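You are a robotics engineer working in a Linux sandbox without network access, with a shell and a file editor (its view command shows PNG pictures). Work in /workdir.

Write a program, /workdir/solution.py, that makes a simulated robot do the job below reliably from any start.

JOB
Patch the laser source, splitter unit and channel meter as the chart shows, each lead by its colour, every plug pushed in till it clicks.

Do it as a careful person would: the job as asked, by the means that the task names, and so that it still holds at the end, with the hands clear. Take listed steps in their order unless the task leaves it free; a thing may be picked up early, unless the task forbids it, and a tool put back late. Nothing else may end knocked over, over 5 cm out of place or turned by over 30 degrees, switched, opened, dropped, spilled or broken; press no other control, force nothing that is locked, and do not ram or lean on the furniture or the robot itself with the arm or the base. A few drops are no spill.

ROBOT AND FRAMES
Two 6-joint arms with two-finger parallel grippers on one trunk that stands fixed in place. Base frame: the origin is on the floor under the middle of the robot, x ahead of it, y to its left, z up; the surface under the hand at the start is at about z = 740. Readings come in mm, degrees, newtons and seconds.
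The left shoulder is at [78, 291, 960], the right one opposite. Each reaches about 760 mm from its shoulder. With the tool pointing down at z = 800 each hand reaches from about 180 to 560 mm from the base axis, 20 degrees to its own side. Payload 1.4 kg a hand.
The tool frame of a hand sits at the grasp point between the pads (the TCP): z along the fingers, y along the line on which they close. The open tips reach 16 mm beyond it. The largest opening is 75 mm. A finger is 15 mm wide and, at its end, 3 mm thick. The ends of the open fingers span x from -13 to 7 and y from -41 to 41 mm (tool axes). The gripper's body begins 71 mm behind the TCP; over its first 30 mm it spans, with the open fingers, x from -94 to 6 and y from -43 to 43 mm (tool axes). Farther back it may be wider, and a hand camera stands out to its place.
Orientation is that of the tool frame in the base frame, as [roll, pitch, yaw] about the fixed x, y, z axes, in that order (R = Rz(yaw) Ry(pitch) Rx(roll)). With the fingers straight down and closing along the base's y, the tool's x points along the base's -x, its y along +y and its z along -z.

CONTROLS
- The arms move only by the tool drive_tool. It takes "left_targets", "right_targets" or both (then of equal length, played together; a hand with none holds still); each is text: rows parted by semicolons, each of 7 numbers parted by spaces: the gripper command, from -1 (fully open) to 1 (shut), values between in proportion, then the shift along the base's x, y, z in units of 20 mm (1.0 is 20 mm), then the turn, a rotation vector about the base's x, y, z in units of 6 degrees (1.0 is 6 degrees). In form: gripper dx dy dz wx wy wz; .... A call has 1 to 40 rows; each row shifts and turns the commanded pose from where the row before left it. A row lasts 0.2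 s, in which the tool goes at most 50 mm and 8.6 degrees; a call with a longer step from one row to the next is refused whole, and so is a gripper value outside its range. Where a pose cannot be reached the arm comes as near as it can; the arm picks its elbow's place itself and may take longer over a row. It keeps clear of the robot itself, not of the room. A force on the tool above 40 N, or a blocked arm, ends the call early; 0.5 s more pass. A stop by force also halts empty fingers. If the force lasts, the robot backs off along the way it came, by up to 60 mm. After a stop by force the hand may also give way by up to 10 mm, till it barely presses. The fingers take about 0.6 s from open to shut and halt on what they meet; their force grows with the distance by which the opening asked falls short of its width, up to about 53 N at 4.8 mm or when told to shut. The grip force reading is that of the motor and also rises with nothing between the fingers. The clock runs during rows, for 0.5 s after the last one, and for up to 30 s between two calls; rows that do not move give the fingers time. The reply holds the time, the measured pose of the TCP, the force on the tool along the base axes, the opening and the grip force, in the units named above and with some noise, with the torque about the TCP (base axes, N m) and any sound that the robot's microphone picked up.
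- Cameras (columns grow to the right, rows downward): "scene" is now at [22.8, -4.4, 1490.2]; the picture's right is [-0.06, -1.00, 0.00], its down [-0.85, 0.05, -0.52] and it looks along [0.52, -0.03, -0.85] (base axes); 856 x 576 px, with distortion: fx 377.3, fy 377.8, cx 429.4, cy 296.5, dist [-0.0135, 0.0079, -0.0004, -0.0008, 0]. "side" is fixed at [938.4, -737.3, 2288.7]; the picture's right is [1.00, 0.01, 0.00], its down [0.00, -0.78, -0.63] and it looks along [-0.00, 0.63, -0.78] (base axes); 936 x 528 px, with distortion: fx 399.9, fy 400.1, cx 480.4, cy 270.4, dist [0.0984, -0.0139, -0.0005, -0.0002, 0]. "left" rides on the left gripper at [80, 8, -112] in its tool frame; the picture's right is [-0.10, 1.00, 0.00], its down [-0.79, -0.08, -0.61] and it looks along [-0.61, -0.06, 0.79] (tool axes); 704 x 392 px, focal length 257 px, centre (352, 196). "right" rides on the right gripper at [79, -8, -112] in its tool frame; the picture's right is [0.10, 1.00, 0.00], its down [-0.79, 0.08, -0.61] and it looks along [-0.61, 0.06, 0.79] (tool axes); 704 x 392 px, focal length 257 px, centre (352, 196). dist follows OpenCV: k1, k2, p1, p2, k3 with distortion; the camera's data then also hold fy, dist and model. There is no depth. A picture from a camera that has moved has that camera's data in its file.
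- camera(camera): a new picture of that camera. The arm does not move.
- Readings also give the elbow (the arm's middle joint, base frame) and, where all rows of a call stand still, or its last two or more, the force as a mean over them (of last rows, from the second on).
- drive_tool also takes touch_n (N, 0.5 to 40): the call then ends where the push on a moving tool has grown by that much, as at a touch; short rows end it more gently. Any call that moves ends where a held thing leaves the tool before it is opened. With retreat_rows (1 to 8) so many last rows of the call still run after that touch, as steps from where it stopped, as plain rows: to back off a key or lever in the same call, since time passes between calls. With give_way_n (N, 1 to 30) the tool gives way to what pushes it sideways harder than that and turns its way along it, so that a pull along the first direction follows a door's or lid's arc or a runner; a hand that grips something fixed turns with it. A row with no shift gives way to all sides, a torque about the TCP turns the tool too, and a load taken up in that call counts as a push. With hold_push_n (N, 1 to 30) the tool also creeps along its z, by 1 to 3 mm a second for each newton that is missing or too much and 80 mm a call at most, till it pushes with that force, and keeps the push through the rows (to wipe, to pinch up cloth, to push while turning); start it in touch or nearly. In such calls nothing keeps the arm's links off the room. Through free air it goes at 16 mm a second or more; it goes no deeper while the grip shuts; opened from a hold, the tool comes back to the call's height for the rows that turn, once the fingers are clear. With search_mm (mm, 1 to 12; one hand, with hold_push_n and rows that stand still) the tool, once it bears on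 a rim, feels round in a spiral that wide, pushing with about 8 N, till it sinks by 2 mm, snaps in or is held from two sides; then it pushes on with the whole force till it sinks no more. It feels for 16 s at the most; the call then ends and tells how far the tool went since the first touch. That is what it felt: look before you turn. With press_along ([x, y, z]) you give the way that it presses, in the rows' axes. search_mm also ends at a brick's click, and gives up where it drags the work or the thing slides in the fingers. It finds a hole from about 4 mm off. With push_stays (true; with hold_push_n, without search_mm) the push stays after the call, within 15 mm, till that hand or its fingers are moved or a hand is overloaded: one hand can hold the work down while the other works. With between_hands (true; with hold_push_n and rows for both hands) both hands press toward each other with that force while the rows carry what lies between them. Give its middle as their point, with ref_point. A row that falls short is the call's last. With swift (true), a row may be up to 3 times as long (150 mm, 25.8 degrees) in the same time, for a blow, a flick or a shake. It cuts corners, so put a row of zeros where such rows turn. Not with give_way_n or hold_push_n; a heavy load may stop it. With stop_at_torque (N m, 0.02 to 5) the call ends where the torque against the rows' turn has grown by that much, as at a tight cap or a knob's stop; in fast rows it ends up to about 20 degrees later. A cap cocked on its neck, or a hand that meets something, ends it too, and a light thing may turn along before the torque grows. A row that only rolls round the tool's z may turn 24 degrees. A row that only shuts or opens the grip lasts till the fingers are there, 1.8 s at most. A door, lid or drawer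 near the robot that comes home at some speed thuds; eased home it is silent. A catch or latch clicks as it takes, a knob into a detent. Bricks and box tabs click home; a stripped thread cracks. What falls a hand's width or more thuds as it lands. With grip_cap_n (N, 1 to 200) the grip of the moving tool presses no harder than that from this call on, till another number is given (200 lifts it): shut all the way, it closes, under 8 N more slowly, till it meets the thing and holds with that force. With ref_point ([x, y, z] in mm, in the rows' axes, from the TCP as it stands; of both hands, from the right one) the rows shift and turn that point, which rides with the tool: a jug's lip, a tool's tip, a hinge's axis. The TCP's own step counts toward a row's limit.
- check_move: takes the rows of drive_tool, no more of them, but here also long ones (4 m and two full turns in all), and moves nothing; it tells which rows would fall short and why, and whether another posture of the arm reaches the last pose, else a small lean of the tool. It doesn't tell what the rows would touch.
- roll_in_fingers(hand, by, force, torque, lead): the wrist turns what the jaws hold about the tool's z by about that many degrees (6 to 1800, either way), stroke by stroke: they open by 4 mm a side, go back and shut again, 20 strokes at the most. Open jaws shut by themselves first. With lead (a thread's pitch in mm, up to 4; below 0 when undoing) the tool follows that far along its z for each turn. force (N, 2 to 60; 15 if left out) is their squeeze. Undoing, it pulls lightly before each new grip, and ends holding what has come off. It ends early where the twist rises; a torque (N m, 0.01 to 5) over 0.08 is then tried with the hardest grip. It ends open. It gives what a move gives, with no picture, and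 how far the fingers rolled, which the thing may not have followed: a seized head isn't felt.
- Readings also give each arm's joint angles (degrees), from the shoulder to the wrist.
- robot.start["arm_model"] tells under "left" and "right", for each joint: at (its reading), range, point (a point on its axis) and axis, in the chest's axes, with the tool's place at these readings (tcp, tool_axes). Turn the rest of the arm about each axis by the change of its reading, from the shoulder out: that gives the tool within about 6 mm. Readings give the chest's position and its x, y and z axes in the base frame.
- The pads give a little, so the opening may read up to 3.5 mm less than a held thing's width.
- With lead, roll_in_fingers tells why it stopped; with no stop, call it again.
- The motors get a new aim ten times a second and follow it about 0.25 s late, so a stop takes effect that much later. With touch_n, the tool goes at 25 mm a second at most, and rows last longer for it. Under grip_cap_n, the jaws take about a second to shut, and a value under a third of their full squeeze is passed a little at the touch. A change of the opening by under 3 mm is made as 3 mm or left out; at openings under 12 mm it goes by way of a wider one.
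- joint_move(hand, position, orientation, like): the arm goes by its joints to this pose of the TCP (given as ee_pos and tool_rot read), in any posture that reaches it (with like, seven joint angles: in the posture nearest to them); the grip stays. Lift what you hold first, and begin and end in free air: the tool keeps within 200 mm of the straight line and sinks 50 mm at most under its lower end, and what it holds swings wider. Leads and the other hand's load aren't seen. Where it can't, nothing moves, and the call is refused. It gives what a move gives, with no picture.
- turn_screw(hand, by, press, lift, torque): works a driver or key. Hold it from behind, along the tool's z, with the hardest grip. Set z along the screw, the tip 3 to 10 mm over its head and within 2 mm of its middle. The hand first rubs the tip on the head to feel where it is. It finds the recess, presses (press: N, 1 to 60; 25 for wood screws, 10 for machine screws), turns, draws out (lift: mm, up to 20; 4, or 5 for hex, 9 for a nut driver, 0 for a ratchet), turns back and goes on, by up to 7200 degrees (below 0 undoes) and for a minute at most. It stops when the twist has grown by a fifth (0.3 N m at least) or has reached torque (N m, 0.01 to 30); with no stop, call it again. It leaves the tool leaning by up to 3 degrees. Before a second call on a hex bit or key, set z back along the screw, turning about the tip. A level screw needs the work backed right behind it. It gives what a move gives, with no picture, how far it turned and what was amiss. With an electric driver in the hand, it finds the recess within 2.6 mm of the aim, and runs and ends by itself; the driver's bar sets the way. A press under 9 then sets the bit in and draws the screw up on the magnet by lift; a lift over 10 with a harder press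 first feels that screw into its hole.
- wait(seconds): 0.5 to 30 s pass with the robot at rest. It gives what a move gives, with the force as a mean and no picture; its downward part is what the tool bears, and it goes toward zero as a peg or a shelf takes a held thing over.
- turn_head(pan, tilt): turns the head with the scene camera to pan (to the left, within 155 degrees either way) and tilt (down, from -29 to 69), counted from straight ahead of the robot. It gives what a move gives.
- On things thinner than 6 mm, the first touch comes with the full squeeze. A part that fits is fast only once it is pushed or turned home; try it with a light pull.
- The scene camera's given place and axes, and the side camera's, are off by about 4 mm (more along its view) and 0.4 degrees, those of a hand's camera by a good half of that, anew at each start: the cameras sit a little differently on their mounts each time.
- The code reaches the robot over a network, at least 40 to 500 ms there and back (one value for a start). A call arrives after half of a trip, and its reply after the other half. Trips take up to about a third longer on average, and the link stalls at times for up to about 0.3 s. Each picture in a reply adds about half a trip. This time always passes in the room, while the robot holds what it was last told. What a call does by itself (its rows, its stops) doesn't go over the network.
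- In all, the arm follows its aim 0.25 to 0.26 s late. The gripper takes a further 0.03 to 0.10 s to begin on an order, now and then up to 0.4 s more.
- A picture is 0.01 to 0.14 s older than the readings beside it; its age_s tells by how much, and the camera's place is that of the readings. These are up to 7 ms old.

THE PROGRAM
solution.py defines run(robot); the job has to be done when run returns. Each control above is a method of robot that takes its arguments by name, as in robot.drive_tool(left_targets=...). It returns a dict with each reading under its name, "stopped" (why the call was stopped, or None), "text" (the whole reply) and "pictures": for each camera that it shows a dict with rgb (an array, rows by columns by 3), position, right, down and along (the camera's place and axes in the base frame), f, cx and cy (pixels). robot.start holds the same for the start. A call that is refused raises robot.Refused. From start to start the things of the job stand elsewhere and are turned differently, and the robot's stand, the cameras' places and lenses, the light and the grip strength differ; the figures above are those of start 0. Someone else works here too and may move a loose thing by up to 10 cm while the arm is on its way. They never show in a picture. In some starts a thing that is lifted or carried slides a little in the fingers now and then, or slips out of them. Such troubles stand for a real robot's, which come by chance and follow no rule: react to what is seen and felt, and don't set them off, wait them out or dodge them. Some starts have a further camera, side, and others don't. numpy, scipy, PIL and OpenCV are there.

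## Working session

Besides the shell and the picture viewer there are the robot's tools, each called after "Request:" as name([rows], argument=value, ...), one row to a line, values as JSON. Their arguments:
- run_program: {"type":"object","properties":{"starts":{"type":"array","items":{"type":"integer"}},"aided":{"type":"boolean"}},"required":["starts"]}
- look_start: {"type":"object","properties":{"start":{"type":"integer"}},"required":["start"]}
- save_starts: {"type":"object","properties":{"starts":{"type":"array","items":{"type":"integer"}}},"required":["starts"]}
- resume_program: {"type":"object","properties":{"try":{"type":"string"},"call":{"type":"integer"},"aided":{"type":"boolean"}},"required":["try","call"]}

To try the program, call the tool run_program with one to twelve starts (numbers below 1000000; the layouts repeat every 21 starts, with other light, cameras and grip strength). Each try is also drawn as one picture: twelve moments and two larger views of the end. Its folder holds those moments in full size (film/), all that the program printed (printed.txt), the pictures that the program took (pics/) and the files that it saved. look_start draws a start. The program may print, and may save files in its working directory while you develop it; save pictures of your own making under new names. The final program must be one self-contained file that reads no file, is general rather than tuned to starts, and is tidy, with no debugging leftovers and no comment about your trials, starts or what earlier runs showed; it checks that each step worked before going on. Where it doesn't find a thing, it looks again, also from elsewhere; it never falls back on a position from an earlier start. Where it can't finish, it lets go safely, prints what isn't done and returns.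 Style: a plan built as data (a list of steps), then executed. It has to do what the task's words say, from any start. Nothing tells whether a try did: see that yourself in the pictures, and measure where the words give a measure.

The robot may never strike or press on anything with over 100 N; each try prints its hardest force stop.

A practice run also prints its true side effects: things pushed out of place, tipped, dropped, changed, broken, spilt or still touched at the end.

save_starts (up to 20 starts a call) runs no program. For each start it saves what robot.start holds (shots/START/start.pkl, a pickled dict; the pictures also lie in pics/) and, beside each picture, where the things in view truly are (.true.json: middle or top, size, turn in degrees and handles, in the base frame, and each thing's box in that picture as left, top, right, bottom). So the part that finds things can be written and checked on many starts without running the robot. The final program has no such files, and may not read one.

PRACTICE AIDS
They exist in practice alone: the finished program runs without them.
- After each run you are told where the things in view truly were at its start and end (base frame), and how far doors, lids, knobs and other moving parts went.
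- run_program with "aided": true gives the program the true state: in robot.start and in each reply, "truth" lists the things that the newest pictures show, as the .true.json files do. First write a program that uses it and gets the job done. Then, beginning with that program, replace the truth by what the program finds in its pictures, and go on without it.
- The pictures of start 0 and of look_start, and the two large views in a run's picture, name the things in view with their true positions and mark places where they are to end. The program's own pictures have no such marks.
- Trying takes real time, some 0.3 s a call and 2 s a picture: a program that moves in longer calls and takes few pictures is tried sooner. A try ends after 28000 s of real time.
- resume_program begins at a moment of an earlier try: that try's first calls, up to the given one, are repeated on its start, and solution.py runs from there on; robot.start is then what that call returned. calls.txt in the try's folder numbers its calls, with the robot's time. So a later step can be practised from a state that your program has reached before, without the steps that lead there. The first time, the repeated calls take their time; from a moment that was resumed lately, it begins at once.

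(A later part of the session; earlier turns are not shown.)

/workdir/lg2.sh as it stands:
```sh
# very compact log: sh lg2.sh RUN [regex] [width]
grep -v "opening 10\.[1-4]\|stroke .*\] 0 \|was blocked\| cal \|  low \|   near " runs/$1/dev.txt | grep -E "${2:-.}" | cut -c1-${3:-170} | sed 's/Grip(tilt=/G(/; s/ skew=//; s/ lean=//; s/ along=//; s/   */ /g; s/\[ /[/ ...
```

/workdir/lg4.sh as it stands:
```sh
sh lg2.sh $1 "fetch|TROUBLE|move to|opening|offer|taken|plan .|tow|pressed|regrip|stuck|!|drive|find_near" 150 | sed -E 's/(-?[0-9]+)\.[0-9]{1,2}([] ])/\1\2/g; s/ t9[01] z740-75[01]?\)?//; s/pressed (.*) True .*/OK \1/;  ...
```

Request:
run_program(starts=[14,15,16,17,18,19,9,1], aided=true)

```text
start 14: the program ran to its end; ended at 1313 s after 784 calls; force stops 1, the hardest at 40 N; side effects: none; picture: runs/051_start14/film.png
truly, at the start (base frame, mm): red test lead middle [302.0, 160.0, 742.0]; red test plug middle [340.0, 385.0, 745.0], turned -10.0 degrees; red test plug middle [264.0, -65.0, 745.0], turned 172.0 degrees; yellow test lead middle [296.0, 20.0, 743.0]; yellow test plug middle [276.0, 237.0, 745.0], turned 0.0 degrees; yellow test plug middle [289.0, -202.0, 745.0], turned -178.0 degrees; blue test lead middle [357.0, 7.0, 742.0]; blue test plug middle [337.0, 235.0, 745.0], turned 5.0 degrees; blue test plug middle [376.0, -221.0, 745.0], turned -175.0 degrees; green test lead middle [406.0, 185.0, 742.0]; green test plug middle [458.0, 408.0, 745.0], turned -13.0 degrees; green test plug middle [332.0, -29.0, 745.0], turned 146.0 degrees; orange test lead middle [432.0, -46.0, 742.0]; orange test plug middle [444.0, 182.0, 745.0], turned -3.0 degrees; orange test plug middle [420.0, -274.0, 745.0], turned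 177.0 degrees
truly, at the end (base frame, mm): red test lead middle [359.0, 63.0, 761.0]; red test plug middle [438.0, 49.0, 782.0], turned -90.0 degrees; red test plug middle [438.0, -59.0, 782.0], turned -90.0 degrees; yellow test lead middle [362.0, 173.0, 765.0]; yellow test plug middle [438.0, 285.0, 783.0], turned -90.0 degrees; yellow test plug middle [438.0, 201.0, 782.0], turned -90.0 degrees; blue test lead middle [346.0, 25.0, 756.0]; blue test plug middle [438.0, 163.0, 782.0], turned -90.0 degrees; blue test plug middle [438.0, -97.0, 782.0], turned -90.0 degrees; green test lead middle [386.0, 5.0, 752.0]; green test plug middle [438.0, 87.0, 782.0], turned -90.0 degrees; green test plug middle [438.0, -135.0, 782.0], turned 90.0 degrees; orange test lead middle [379.0, -7.0, 759.0]; orange test plug middle [438.0, 125.0, 782.0], turned -90.0 degrees; orange test plug middle [438.0, -21.0, 782.0], turned -90.0 degrees; splice deck middle [310.0, -640.0, 746.0], turned -93.0 degrees
port D: the green plug lies on its narrow side
port 1: the left arm stopped: stopped in row 1 (left hand): the force on the tool passed its limit at 40 N (the readings are from after the stop); the commanded pose is now the measured one
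port OUT: the left arm stopped: stopped in row 9 (left hand): the arm was blocked; the commanded pose is now the measured one
All ten plugs are home.

start 15: the program ran to its end; ended at 1244 s after 926 calls; force stops 0; side effects: none; picture: runs/051_start15/film.png
truly, at the start (base frame, mm): red test lead middle [454.0, 143.0, 742.0]; red test plug middle [415.0, 368.0, 745.0], turned 10.0 degrees; red test plug middle [489.0, -82.0, 748.0], turned -171.0 degrees; yellow test lead middle [346.0, 85.0, 742.0]; yellow test plug middle [334.0, 313.0, 745.0], turned 3.0 degrees; yellow test plug middle [358.0, -143.0, 745.0], turned -177.0 degrees; blue test lead middle [383.0, -64.0, 742.0]; blue test plug middle [374.0, 164.0, 745.0], turned 2.0 degrees; blue test plug middle [393.0, -293.0, 745.0], turned -178.0 degrees; green test lead middle [420.0, 47.0, 742.0]; green test plug middle [396.0, 271.0, 745.0], turned 19.0 degrees; green test plug middle [420.0, -181.0, 745.0], turned 180.0 degrees; orange test lead middle [498.0, 6.0, 742.0]; orange test plug middle [494.0, 235.0, 745.0], turned 1.0 degrees; orange test plug middle [502.0, -222.0, 745.0], turned -179.0 degrees; splice deck middle [360.0, -690.0, 746.0], turned -93.0 degrees
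truly, at the end (base frame, mm): red test lead middle [412.0, -24.0, 760.0]; red test plug middle [488.0, -1.0, 782.0], turned -90.0 degrees; red test plug middle [488.0, -109.0, 782.0], turned 90.0 degrees; yellow test lead middle [393.0, 152.0, 771.0]; yellow test plug middle [488.0, 235.0, 782.0], turned -90.0 degrees; yellow test plug middle [488.0, 151.0, 782.0], turned -90.0 degrees; blue test lead middle [384.0, -20.0, 760.0]; blue test plug middle [488.0, 113.0, 782.0], turned -90.0 degrees; blue test plug middle [488.0, -147.0, 782.0], turned -90.0 degrees; green test lead middle [405.0, -44.0, 768.0]; green test plug middle [488.0, 37.0, 782.0], turned -90.0 degrees; green test plug middle [488.0, -185.0, 782.0], turned 90.0 degrees; orange test lead middle [418.0, -33.0, 762.0]; orange test plug middle [488.0, 75.0, 782.0], turned -90.0 degrees; orange test plug middle [488.0, -71.0, 782.0], turned -90.0 degrees; splice deck middle [360.0, -690.0, 746.0], turned -93.0 degrees
port B: the fingers do not come down beside the red plug
port B: the red plug lies on its narrow side
port D: the green plug lies on its narrow side
port D: there is no free place for the green plug
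port D: there is no free place for the green plug
port D: the green plug lies on its broad side
port OUT: the yellow plug lies on its narrow side
All ten plugs are home.

start 16: the program ran to its end; ended at 1002 s after 749 calls; force stops 0; side effects: none; picture: runs/051_start16/film.png
truly, at the start (base frame, mm): red test lead middle [300.0, 112.0, 742.0]; red test plug middle [297.0, 340.0, 745.0], turned 1.0 degrees; red test plug middle [303.0, -117.0, 745.0], turned -179.0 degrees; yellow test lead middle [370.0, 141.0, 742.0]; yellow test plug middle [374.0, 369.0, 745.0], turned -1.0 degrees; yellow test plug middle [366.0, -88.0, 745.0], turned 179.0 degrees; blue test lead middle [451.0, 181.0, 742.0]; blue test plug middle [415.0, 407.0, 745.0], turned 7.0 degrees; blue test plug middle [488.0, -44.0, 745.0], turned -173.0 degrees; green test lead middle [412.0, 47.0, 742.0]; green test plug middle [428.0, 274.0, 746.0], turned -13.0 degrees; green test plug middle [404.0, -181.0, 745.0], turned 177.0 degrees; orange test lead middle [478.0, -27.0, 742.0]; orange test plug middle [471.0, 202.0, 745.0], turned 2.0 degrees; orange test plug middle [486.0, -255.0, 745.0], turned -178.0 degrees; splice deck middle [360.0, -640.0, 746.0], turned -93.0 degrees
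truly, at the end (base frame, mm): red test lead middle [370.0, 17.0, 759.0]; red test plug middle [488.0, 49.0, 782.0], turned -90.0 degrees; red test plug middle [488.0, -59.0, 782.0], turned -90.0 degrees; yellow test lead middle [397.0, 189.0, 761.0]; yellow test plug middle [488.0, 285.0, 782.0], turned -90.0 degrees; yellow test plug middle [488.0, 201.0, 782.0], turned -90.0 degrees; blue test lead middle [385.0, 35.0, 757.0]; blue test plug middle [488.0, 163.0, 782.0], turned -90.0 degrees; blue test plug middle [488.0, -97.0, 782.0], turned -90.0 degrees; green test lead middle [395.0, 7.0, 757.0]; green test plug middle [488.0, 87.0, 782.0], turned -90.0 degrees; green test plug middle [488.0, -135.0, 782.0], turned -90.0 degrees; orange test lead middle [419.0, -7.0, 761.0]; orange test plug middle [488.0, 125.0, 782.0], turned -90.0 degrees; orange test plug middle [488.0, -21.0, 782.0], turned -90.0 degrees; splice deck middle [360.0, -640.0, 746.0], turned -93.0 degrees
port OUT: the yellow plug lies on its narrow side
All ten plugs are home.

start 17: the program ran to its end; ended at 763 s after 577 calls; force stops 0; side effects: none; picture: runs/051_start17/film.png
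truly, at the start (base frame, mm): red test lead middle [309.0, 54.0, 742.0]; red test plug middle [283.0, 281.0, 745.0], turned 7.0 degrees; red test plug middle [335.0, -173.0, 745.0], turned -173.0 degrees; yellow test lead middle [339.0, 255.0, 742.0]; yellow test plug middle [324.0, 483.0, 745.0], turned 4.0 degrees; yellow test plug middle [353.0, 27.0, 745.0], turned -176.0 degrees; blue test lead middle [428.0, 29.0, 742.0]; blue test plug middle [390.0, 254.0, 745.0], turned 9.0 degrees; blue test plug middle [467.0, -196.0, 745.0], turned -170.0 degrees; green test lead middle [447.0, 261.0, 743.0]; green test plug middle [487.0, 486.0, 745.0], turned -10.0 degrees; green test plug middle [406.0, 36.0, 745.0], turned 172.0 degrees; orange test lead middle [503.0, 190.0, 742.0]; orange test plug middle [525.0, 417.0, 745.0], turned -5.0 degrees; orange test plug middle [482.0, -38.0, 745.0], turned 175.0 degrees
truly, at the end (base frame, mm): red test lead middle [374.0, 57.0, 761.0]; red test plug middle [488.0, 99.0, 782.0], turned -90.0 degrees; red test plug middle [488.0, -9.0, 782.0], turned -90.0 degrees; yellow test lead middle [384.0, 263.0, 758.0]; yellow test plug middle [488.0, 335.0, 782.0], turned -90.0 degrees; yellow test plug middle [488.0, 251.0, 782.0], turned -90.0 degrees; blue test lead middle [399.0, 64.0, 756.0]; blue test plug middle [488.0, 213.0, 782.0], turned -90.0 degrees; blue test plug middle [488.0, -47.0, 782.0], turned -90.0 degrees; green test lead middle [427.0, 72.0, 756.0]; green test plug middle [488.0, 137.0, 782.0], turned -90.0 degrees; green test plug middle [488.0, -85.0, 782.0], turned -90.0 degrees; orange test lead middle [435.0, 160.0, 761.0]; orange test plug middle [488.0, 175.0, 782.0], turned -90.0 degrees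; orange test plug middle [488.0, 29.0, 782.0], turned -90.0 degrees; splice deck middle [360.0, -590.0, 746.0], turned -93.0 degrees
All ten plugs are home.

start 18: the program ran to its end; ended at 4383 s after 2753 calls; force stops 0; side effects: none; picture: runs/051_start18/film.png
truly, at the start (base frame, mm): red test lead middle [288.0, -61.0, 742.0]; red test plug middle [282.0, 167.0, 745.0], turned 1.0 degrees; red test plug middle [293.0, -290.0, 745.0], turned -179.0 degrees; yellow test lead middle [328.0, 99.0, 742.0]; yellow test plug middle [344.0, 327.0, 745.0], turned -5.0 degrees; yellow test plug middle [313.0, -129.0, 745.0], turned 176.0 degrees; blue test lead middle [332.0, 22.0, 743.0]; blue test plug middle [331.0, 249.0, 745.0], turned -2.0 degrees; blue test plug middle [331.0, -207.0, 745.0], turned 180.0 degrees; green test lead middle [433.0, 85.0, 742.0]; green test plug middle [436.0, 314.0, 745.0], turned -1.0 degrees; green test plug middle [431.0, -143.0, 745.0], turned 180.0 degrees; orange test lead middle [431.0, -1.0, 742.0]; orange test plug middle [404.0, 226.0, 745.0], turned 7.0 degrees; orange test plug middle [458.0, -228.0, 745.0], turned -173.0 degrees
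truly, at the end (base frame, mm): red test lead middle [324.0, -47.0, 757.0]; red test plug middle [438.0, -1.0, 782.0], turned -90.0 degrees; red test plug middle [438.0, -109.0, 782.0], turned -90.0 degrees; yellow test lead middle [348.0, 56.0, 765.0]; yellow test plug middle [332.0, 79.0, 751.0], turned 83.0 degrees; yellow test plug middle [438.0, 151.0, 782.0], turned -90.0 degrees; blue test lead middle [352.0, -24.0, 763.0]; blue test plug middle [438.0, 113.0, 782.0], turned -90.0 degrees; blue test plug middle [438.0, -147.0, 782.0], turned 90.0 degrees; green test lead middle [362.0, -42.0, 760.0]; green test plug middle [438.0, 37.0, 782.0], turned -90.0 degrees; green test plug middle [438.0, -185.0, 782.0], turned -90.0 degrees; orange test lead middle [345.0, -30.0, 760.0]; orange test plug middle [438.0, 75.0, 782.0], turned -90.0 degrees; orange test plug middle [438.0, -71.0, 782.0], turned -90.0 degrees; splice deck middle [310.0, -690.0, 746.0], turned -93.0 degrees
port IN: the yellow plug lies on its narrow side
port IN: the yellow plug does not find the mouth of port IN
press: the right arm stopped: right hand out of reach, approached as far as the arm can
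port OUT: there is no free place for the yellow plug
port OUT: there is no free place for the yellow plug
port OUT: the fingers do not come down beside the yellow plug
port OUT: the yellow plug is not under the fingers
port OUT: the yellow plug is not under the fingers
port OUT: the fingers do not come down beside the yellow plug
port OUT: the fingers do not come down beside the yellow plug
port OUT: the yellow plug is not where it was seen
port OUT: the yellow plug is not where it was seen
port OUT: the yellow plug is not where it was seen
port OUT: the yellow plug is not where it was seen
port OUT: the yellow plug is not where it was seen
port OUT: the yellow plug is not where it was seen
port OUT: the yellow plug is not where it was seen
port OUT: the yellow plug is not where it was seen
port OUT: the yellow plug is not where it was seen
port OUT: the yellow plug is not where it was seen
port OUT: the yellow plug is not where it was seen
port OUT: the yellow plug is not where it was seen
port OUT: the yellow plug is not where it was seen
port OUT: the yellow plug is not where it was seen
port OUT: the yellow plug is not where it was seen
port OUT: the yellow plug is not where it was seen
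port OUT: the yellow plug is not where it was seen
port OUT: the yellow plug is not where it was seen
port OUT: the fingers do not come down beside the yellow plug
port OUT: the yellow plug is not under the fingers
port OUT: the yellow plug is not where it was seen
port OUT: the yellow plug is not where it was seen
port OUT: the fingers do not come down beside the yellow plug
port OUT: the fingers do not come down beside the yellow plug
port OUT: the fingers do not come down beside the yellow plug
port OUT: the yellow plug is not under the fingers
port OUT: the yellow plug is not under the fingers
port OUT: there is no free place for the yellow plug
port OUT: there is no free place for the yellow plug
port OUT: a taut lead holds the yellow plug back
Not done: no plug is in OUT.

start 19: the program ran to its end; ended at 1044 s after 689 calls; force stops 0; side effects: none; picture: runs/051_start19/film.png
truly, at the start (base frame, mm): red test lead middle [301.0, 78.0, 742.0]; red test plug middle [323.0, 305.0, 745.0], turned -5.0 degrees; red test plug middle [280.0, -150.0, 745.0], turned 175.0 degrees; yellow test lead middle [323.0, 176.0, 742.0]; yellow test plug middle [303.0, 403.0, 745.0], turned 5.0 degrees; yellow test plug middle [341.0, -52.0, 745.0], turned -175.0 degrees; blue test lead middle [364.0, 68.0, 742.0]; blue test plug middle [383.0, 296.0, 745.0], turned -5.0 degrees; blue test plug middle [344.0, -159.0, 745.0], turned 175.0 degrees; green test lead middle [451.0, 227.0, 742.0]; green test plug middle [426.0, 454.0, 745.0], turned 6.0 degrees; green test plug middle [476.0, 0.0, 745.0], turned -174.0 degrees; orange test lead middle [490.0, 23.0, 742.0]; orange test plug middle [464.0, 250.0, 745.0], turned 7.0 degrees; orange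 test plug middle [516.0, -204.0, 745.0], turned -173.0 degrees
truly, at the end (base frame, mm): red test lead middle [377.0, 61.0, 759.0]; red test plug middle [488.0, 99.0, 782.0], turned -90.0 degrees; red test plug middle [488.0, -9.0, 781.0], turned -90.0 degrees; yellow test lead middle [384.0, 250.0, 759.0]; yellow test plug middle [488.0, 335.0, 782.0], turned -90.0 degrees; yellow test plug middle [488.0, 251.0, 782.0], turned -90.0 degrees; blue test lead middle [385.0, 78.0, 756.0]; blue test plug middle [488.0, 213.0, 782.0], turned -90.0 degrees; blue test plug middle [488.0, -47.0, 782.0], turned -90.0 degrees; green test lead middle [409.0, 68.0, 757.0]; green test plug middle [488.0, 137.0, 782.0], turned -90.0 degrees; green test plug middle [488.0, -85.0, 782.0], turned -90.0 degrees; orange test lead middle [421.0, 42.0, 759.0]; orange test plug middle [488.0, 175.0, 782.0], turned -90.0 degrees; orange test plug middle [488.0, 29.0, 782.0], turned -90.0 degrees; splice deck middle [360.0, -590.0, 746.0], turned -93.0 degrees
port B: the red plug lies on its narrow side
All ten plugs are home.

start 9: the program ran to its end; ended at 999 s after 762 calls; force stops 0; side effects: none; picture: runs/051_start9/film.png
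truly, at the start (base frame, mm): red test lead middle [313.0, -97.0, 742.0]; red test plug middle [287.0, 130.0, 745.0], turned 7.0 degrees; red test plug middle [340.0, -324.0, 745.0], turned -173.0 degrees; yellow test lead middle [262.0, 99.0, 742.0]; yellow test plug middle [286.0, 326.0, 745.0], turned -6.0 degrees; yellow test plug middle [238.0, -128.0, 745.0], turned 174.0 degrees; blue test lead middle [332.0, 41.0, 742.0]; blue test plug middle [341.0, 269.0, 745.0], turned -3.0 degrees; blue test plug middle [326.0, -188.0, 746.0], turned 178.0 degrees; green test lead middle [360.0, 133.0, 742.0]; green test plug middle [363.0, 361.0, 745.0], turned -1.0 degrees; green test plug middle [358.0, -96.0, 745.0], turned 179.0 degrees; orange test lead middle [390.0, -34.0, 742.0]; orange test plug middle [408.0, 194.0, 745.0], turned -5.0 degrees; orange test plug middle [372.0, -262.0, 745.0], turned 175.0 degrees
truly, at the end (base frame, mm): red test lead middle [334.0, -75.0, 757.0]; red test plug middle [438.0, -1.0, 782.0], turned -90.0 degrees; red test plug middle [438.0, -109.0, 782.0], turned -90.0 degrees; yellow test lead middle [328.0, 156.0, 759.0]; yellow test plug middle [438.0, 235.0, 782.0], turned -90.0 degrees; yellow test plug middle [438.0, 151.0, 782.0], turned -90.0 degrees; blue test lead middle [358.0, -28.0, 756.0]; blue test plug middle [447.0, 79.0, 747.0], turned 39.0 degrees; blue test plug middle [438.0, -147.0, 782.0], turned -90.0 degrees; green test lead middle [332.0, -63.0, 756.0]; green test plug middle [438.0, 37.0, 782.0], turned -90.0 degrees; green test plug middle [438.0, -185.0, 782.0], turned -90.0 degrees; orange test lead middle [370.0, -26.0, 757.0]; orange test plug middle [438.0, 75.0, 782.0], turned 90.0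 degrees; orange test plug middle [438.0, -71.0, 782.0], turned -90.0 degrees; splice deck middle [310.0, -690.0, 746.0], turned -93.0 degrees
port 2: the orange plug lies on its narrow side
patch: no hand can take the blue plug where it lies
clear: no hand can take the blue plug where it lies
port 1: the blue plug is not where it was seen
patch: no hand can take the blue plug where it lies
clear: no hand can take the blue plug where it lies
patch: no hand can take the blue plug where it lies
clear: no hand can take the blue plug where it lies
patch: no hand can take the blue plug where it lies
Not done: no plug is in 1.

start 1: the program ran to its end; ended at 967 s after 709 calls; force stops 0; side effects: none; picture: runs/051_start1/film.png
truly, at the start (base frame, mm): red test lead middle [318.0, -38.0, 742.0]; red test plug middle [313.0, 190.0, 745.0], turned 1.0 degrees; red test plug middle [324.0, -267.0, 745.0], turned -179.0 degrees; yellow test lead middle [362.0, 82.0, 743.0]; yellow test plug middle [356.0, 309.0, 745.0], turned 0.0 degrees; yellow test plug middle [359.0, -146.0, 745.0], turned 180.0 degrees; blue test lead middle [350.0, 101.0, 742.0]; blue test plug middle [321.0, 328.0, 745.0], turned 9.0 degrees; blue test plug middle [392.0, -123.0, 745.0], turned -171.0 degrees; green test lead middle [462.0, -28.0, 742.0]; green test plug middle [494.0, 192.0, 745.0], turned -1.0 degrees; green test plug middle [426.0, -249.0, 745.0], turned 174.0 degrees; orange test lead middle [461.0, 85.0, 743.0]; orange test plug middle [431.0, 311.0, 745.0], turned 7.0 degrees; orange test plug middle [491.0, -141.0, 745.0], turned -176.0 degrees
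truly, at the end (base frame, mm): red test lead middle [372.0, -45.0, 760.0]; red test plug middle [488.0, -1.0, 782.0], turned -90.0 degrees; red test plug middle [488.0, -109.0, 782.0], turned -90.0 degrees; yellow test lead middle [400.0, 134.0, 759.0]; yellow test plug middle [488.0, 235.0, 782.0], turned -90.0 degrees; yellow test plug middle [488.0, 151.0, 782.0], turned -90.0 degrees; blue test lead middle [394.0, -10.0, 758.0]; blue test plug middle [488.0, 113.0, 782.0], turned -90.0 degrees; blue test plug middle [488.0, -147.0, 782.0], turned 90.0 degrees; green test lead middle [409.0, -35.0, 756.0]; green test plug middle [488.0, 37.0, 782.0], turned -90.0 degrees; green test plug middle [488.0, -185.0, 782.0], turned -90.0 degrees; orange test lead middle [421.0, 50.0, 761.0]; orange test plug middle [488.0, 75.0, 782.0], turned -90.0 degrees; orange test plug middle [488.0, -71.0, 782.0], turned -90.0 degrees; splice deck middle [360.0, -690.0, 746.0], turned -93.0 degrees
port C: the blue plug lies on its narrow side
port B: the red plug lies on its narrow side
port B: the red plug lies on its broad side
port B: the right arm stopped: right hand out of reach, approached as far as the arm can
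All ten plugs are home.
```

```bash
cd /workdir && sh lg4.sh 051_start9 | cut -c1-170 | head -70
```

```text
45 p21 plan D(-96,-198) A(-84,-346) 3(-90,180) C(-129,-289) 4(-171,79) 2(-44,145) 1(-114,216) IN(-219,-230) OUT(-166,278) B(-112,-426)
48 p22 fetch green D [-98 -196 4] -91 right G(35,180,0,-22.5) 0 T(358 -96 745 y-91
56 p24 move to [-151 -178 4] -46 -0.0
67 p25 fetch green D [-150 -183 4] -57 right G(30,0,0,-22.5) 1 T(290 -86 745 y-57
129 p39 OK D
134 p40 fetch orange A [-85 -363 4] -94 right G(25,0,0,-22.5) 0 T(372 -262 745 y-95
182 p50 OK A
189 p51 find_near [] 0 0.0
195 p53 fetch green 3 [-110 152 4] 81 right G(35,0,0,-22.5) 9 T(344 201 745 y80
261 p68 OK 3
266 p69 fetch blue C [-130 -278 4] -91 right G(20,180,0,-41.0) 3 T(326 -178 745 y-90 t93 z739-752)
276 p71 opening 5.1
277 p71 move to [-151 -206 4] -45 -0.0
290 p72 fetch blue C [-149 -210 4] -52 right G(35,0,0,-22.5) 1 T(290 -114 745 y-52
326 p80 OK C
331 p81 fetch red 4 [-172 81 4] 97 right G(35,0,0,-22.5) 2 T(287 130 745 y97
385 p91 OK 4
390 p92 fetch orange 2 [-64 128 4] 92 right G(35,-12,0,-22.5) 1 T(395 172 746 y3
400 p94 opening 9.0
400 p94 TROUBLE 2 the orange plug lies on its narrow side
407 p95 fetch orange 2 [-60 127 4] 89 left G(3,0,0,-9.0) 0 T(394 174 746 y-1 t91 z739-752)
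417 p97 opening 9.0
429 p97 offer -70 -73 45
433 p99 offered 0 [-4 2 1 -1 1. 1] 2.34
444 p101 taken [-2 -2 -0 -0 -0 0]
495 p115 OK 2
507 p119 find_near [] 0 7.75
507 p119 fetch blue 1 [1 -7 4] -49 T(448 80 746 y1303)
507 p119 TROUBLE3 patch no hand can take the blue plug where it lies
509 p120 fetch yellow IN [-219 -231 4] -96 left G(35,0,0,-22.5) 0 T(238 -128 745 y-96
545 p128 OK IN
549 p129 fetch yellow OUT [-167 269 4] 84 left G(35,0,0,-22.5) 0 T(285 317 745 y83
590 p139 OK OUT
596 p140 fetch red B [-113 -409 4] -84 right G(35,0,0,-22.5) 0 T(338 -309 745 y-84
630 p148 OK B
642 p151 plan 1(1,-7)
646 p152 find_near [] 0 0.54
651 p154 find_near [] 0 6.03
651 p154 fetch blue 1 [0 -7 4] -49 T(447 79 747 y1293)
651 p154 TROUBLE3 clear no hand can take the blue plug where it lies
651 p154 plan 1(1,-8)
653 p155 find_near [] 0 1.93
658 p157 find_near [] 0 6.02
663 p159 find_near [] 0 6.41
668 p161 find_near [] 0 6.37
673 p163 find_near [] 0 6.35
678 p165 find_near [] 0 6.92
678 p165 TROUBLE 1 the blue plug is not where it was seen
683 p167 find_near [] 0 6.78
683 p167 fetch blue 1 [0 -7 4] -49 T(447 79 747 y1293)
683 p167 TROUBLE3 patch no hand can take the blue plug where it lies
691 p170 plan 1(1,-8)
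695 p171 find_near [] 0 0.85
700 p173 find_near [] 0 6.53
705 p175 find_near [] 0 6.99
705 p175 fetch blue 1 [0 -6 4] -48 T(447 79 747 y1293)
705 p175 TROUBLE3 clear no hand can take the blue plug where it lies
705 p175 plan 1(0,-7)
707 p176 find_near [] 0 0.7
712 p178 find_near [] 0 5.86
717 p180 find_near [] 0 6.29
717 p180 fetch blue 1 [0 -7 4] -50 T(447 79 747 y1293)
717 p180 TROUBLE3 patch no hand can take the blue plug where it lies
725 p183 plan 1(0,-8)
729 p184 find_near [] 0 1.2
734 p186 find_near [] 0 6.4
739 p188 find_near [] 0 6.12
744 p190 find_near [] 0 5.69
744 p190 fetch blue 1 [0 -7 4] -49 T(447 79 747 y1293)
744 p190 TROUBLE3 clear no hand can take the blue plug where it lies
```

```bash
cd /workdir && sh lg4.sh 051_start18 | cut -c1-170 | head -110
```

```text
43 p20 plan A(5,-329) D(-24,-245)
46 p21 fetch orange A [5 -329 5] -83 right G(35,180,0,-22.5) 0 T(458 -228 745 y-83
55 p23 move to [-52 -337 4] -84 -0.0
67 p24 fetch orange A [-52 -336 5.] -86 right G(35,0,0,-22.5) 0 T(401 -234 745 y-85
69 p25 fetch green D [-35 -231 4] -87 right G(35,12,0,-22.5) 1 T(419 -129 745 y-87
69 p25 plan A(-54,-336) 1(-124,201) IN(-145,-231) 3(-20,266) D(-35,-232) 2(-54,177) 4(-173,119) B(-164,-392) C(-126,-309) OUT(-109,279)
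71 p26 fetch orange A [-51 -335 5] -86 right G(35,0,0,-22.5) 0 T(401 -234 745 y-85
140 p43 OK A
145 p44 fetch blue 1 [-128 203 5] 89 right G(40,0,0,-22.5) 10 T(331 249 745 y88
211 p61 OK 1
218 p62 fetch yellow IN [-130 -233 4] -87 left G(35,0,0,-22.5) 7 T(324 -130 746 y-177
233 p65 opening 9.1
233 p65 TROUBLE IN the yellow plug lies on its narrow side
239 p66 fetch yellow IN [-129 -233 4] -84 right G(3,12,0,-9.0) 7 T(323 -130 746 y-1752
249 p68 opening 9.1
269 p68 offer -70 118 45
273 p70 offered 0 [-3 -2 -1 1 3 -0] -2.74
281 p70 opening 10.5
283 p72 taken [-3 2 -0 -0 -0 0]
288 p72 opening 10.5
447 p125 TROUBLE IN the yellow plug does not find the mouth of port IN
449 p125 move to [-121 3 4] -45 0.0
462 p126 fetch yellow IN [-127 3 5] -45 right G(20,180,0,-41.0) 6 T(314 95 755 y-45 t92 z748-761
472 p128 opening 5.6
473 p128 move to [-86 -112 4] -65 -0.0
494 p130 fetch yellow IN [-88 -115 5] -52 right G(20,180,0,-22.5) 4 T(353 -20 746 y-52 t88 z740-75
504 p132 move to [-206 -281 4] -97 -0.0
526 p133 fetch yellow IN [-206 -281 4] -98 left G(35,0,0,-22.5) 0 T(253 -178 745 y-97
563 p141 OK IN
568 p142 fetch green 3 [-20 266 4] 92 left G(20,0,0,-22.5) 0 T(436 314 745 y92
578 p144 move to [-74 271 4] 91 0.0
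590 p145 fetch green 3 [-72 270 4] 93 left G(35,0,0,-22.5) 0 T(384 320 746 y93 t87 z739-753)
627 p153 OK 3
634 p154 fetch green D [-35 -219 4] -86 right G(30,12,0,-22.5) 1 T(418 -117 745 y-87
670 p163 OK D
676 p164 fetch orange 2 [-49 144 5] 76 left G(30,0,0,-22.5) 0 T(400 195 745 y76
712 p172 OK 2
720 p173 fetch red 4 [-174 118 4] 87 right G(35,0,0,-22.5) 0 T(282 167 745 y86
757 p181 OK 4
761 p182 fetch red B [-161 -381 4] -89 right G(35,0,0,-22.5) 0 T(293 -280 745 y-89
798 p190 OK B
804 p191 fetch blue C [-86 -82 5.] 106 right G(30,0,0,-22.5) 5 T(379 -36 745 y-75 t97 z737-754)
865 p204 pressed C False [2 0 0] T(432 -147 780 y-180 t95 z773-787)
881 p208 regrip [-0 0 0 -0 -0 -0]
885 p208 pressed C False [6 -1 0] T(434 -147 781 y-179 t92 z775-787)
886 p208 drive ["row 1 (row 1: the arm can't take that pose from this posture; short by 0 mm and 3 degrees)"]
886 p208 TROUBLE3 press the right arm stopped: right hand out of reach, approached as far as the arm can
893 p209 find_near [] 0 9.84
900 p212 find_near [] 0 6.57
907 p215 fetch yellow OUT [-106 -3 4] 92 left G(35,180,0,-9.0) 6 T(350 45 747 y-904)
919 p217 opening 8.8
919 p217 TROUBLE OUT there is no free place for the yellow plug
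919 p217 TROUBLE2 OUT there is no free place for the yellow plug
930 p218 find_near [] 0 1.85
930 p218 fetch yellow OUT [-108 -8 4] 93 right G(20,0,0,-41.0) 6 T(349 40 746 y-88
943 p220 TROUBLE OUT the fingers do not come down beside the yellow plug
947 p221 find_near [] 0 11.09
947 p221 fetch yellow OUT [-90 -5 4] 67 right G(35,0,0,-22.5) 20 T(350 8 752 y-152 t75 z739-764)
950 p222 TROUBLE OUT the yellow plug is not under the fingers
954 p223 find_near [] 0 6.93
954 p223 fetch yellow OUT [-78 -12 4] 44 right G(20,-20,0,-14) 32 T(350 8 752 y-152 t75 z739-764)
957 p224 TROUBLE OUT the yellow plug is not under the fingers
962 p225 find_near [] 0 8.16
970 p228 find_near [] 0 5.63
970 p228 fetch yellow OUT [-115 -51 4] 122 right G(20,20,0,-41.0) 19 T(350 8 752 y-155 t75 z739-76
991 p230 find_near [] 0 2.39
991 p230 fetch yellow OUT [-112 -48 4] 101 left G(35,180,0,-22.5) 25 T(338 6 747 y-103
1008 p232 find_near [] 0 11.33
1016 p235 find_near [] 0 2.08
1016 p235 fetch yellow OUT [-115 -61 4] 80 left G(20,-160,0,-41.0) 19 T(336 -4 748 y-98
1024 p237 TROUBLE OUT the fingers do not come down beside the yellow plug
1029 p238 fetch yellow OUT [-113 -52 5] 81 right G(20,20,0,-41.0) 22 T(339 -5 747 y-100
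1037 p240 TROUBLE OUT the fingers do not come down beside the yellow plug
1042 p241 find_near [] 0 3.27
1042 p241 fetch yellow OUT [-111 -50 5] 82 left G(20,180,0,-41.0) 30 T(340 -5 747 y-994
1052 p243 opening 4.5
1053 p243 move to [-119 12 4] 37 -0.0
1072 p244 fetch yellow OUT [-140 19 5] 73 right G(3,0,0,-9.0) 0 T(307 69 752 y-117 t77 z738-765)
1080 p246 opening 13.3
1080 p246 move to [-132 15 4] 48 0.0
1098 p249 plan OUT(-132,16)
1110 p253 regrip [-0 0 0 0 -0 -0]
1111 p253 opening 10.5
1114 p253 OK C
1119 p254 find_near [] 0 1.7
1119 p254 fetch yellow OUT [-133 17 5] 59 right G(3,0,0,-9.0) 0 T(310 70 756 y-134 t68 z738-773)
1127 p256 opening 13.6
1127 p256 move to [-130 -14 4] 41 0.0
1138 p257 find_near [] 0 4.95
1150 p261 find_near [] 0 5.37
1161 p265 find_near [] 0 10.58
1172 p269 find_near [] 0 12.13
1183 p273 find_near [] 0 5.58
1194 p277 find_near [] 0 5.53
1194 p277 TROUBLE OUT the yellow plug is not where it was seen
1205 p281 find_near [] 0 5.73
1216 p285 find_near [] 0 5.19
1227 p289 find_near [] 0 5.55
1238 p293 find_near [] 0 10.67
1249 p297 find_near [] 0 5.41
1260 p301 find_near [] 0 11.34
1260 p301 TROUBLE OUT the yellow plug is not where it was seen
1271 p305 find_near [] 0 5.52
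1282 p309 find_near [] 0 10.09
1293 p313 find_near [] 0 10.72
1304 p317 find_near [] 0 10.65
1315 p321 find_near [] 0 10.97
1326 p325 find_near [] 0 10.8
1326 p325 TROUBLE OUT the yellow plug is not where it was seen
1337 p329 find_near [] 0 5.76
```

```bash
cd /workdir && wc -l src/*.py && ls runs | tail -20
```

```text
   216 src/a_geometry.py
   273 src/b_panel.py
   194 src/bb_plug.py
   278 src/c_hand.py
   171 src/d_bench.py
   165 src/e_grip.py
   335 src/f_work.py
   563 src/g_job.py
  2195 total
045_start3
045_start7
046_start7
047_start7
048_start11
048_start14
048_start4
048_start6
048_start7
048_start9
049_start14
050_start14
051_start1
051_start14
051_start15
051_start16
051_start17
051_start18
051_start19
051_start9
```

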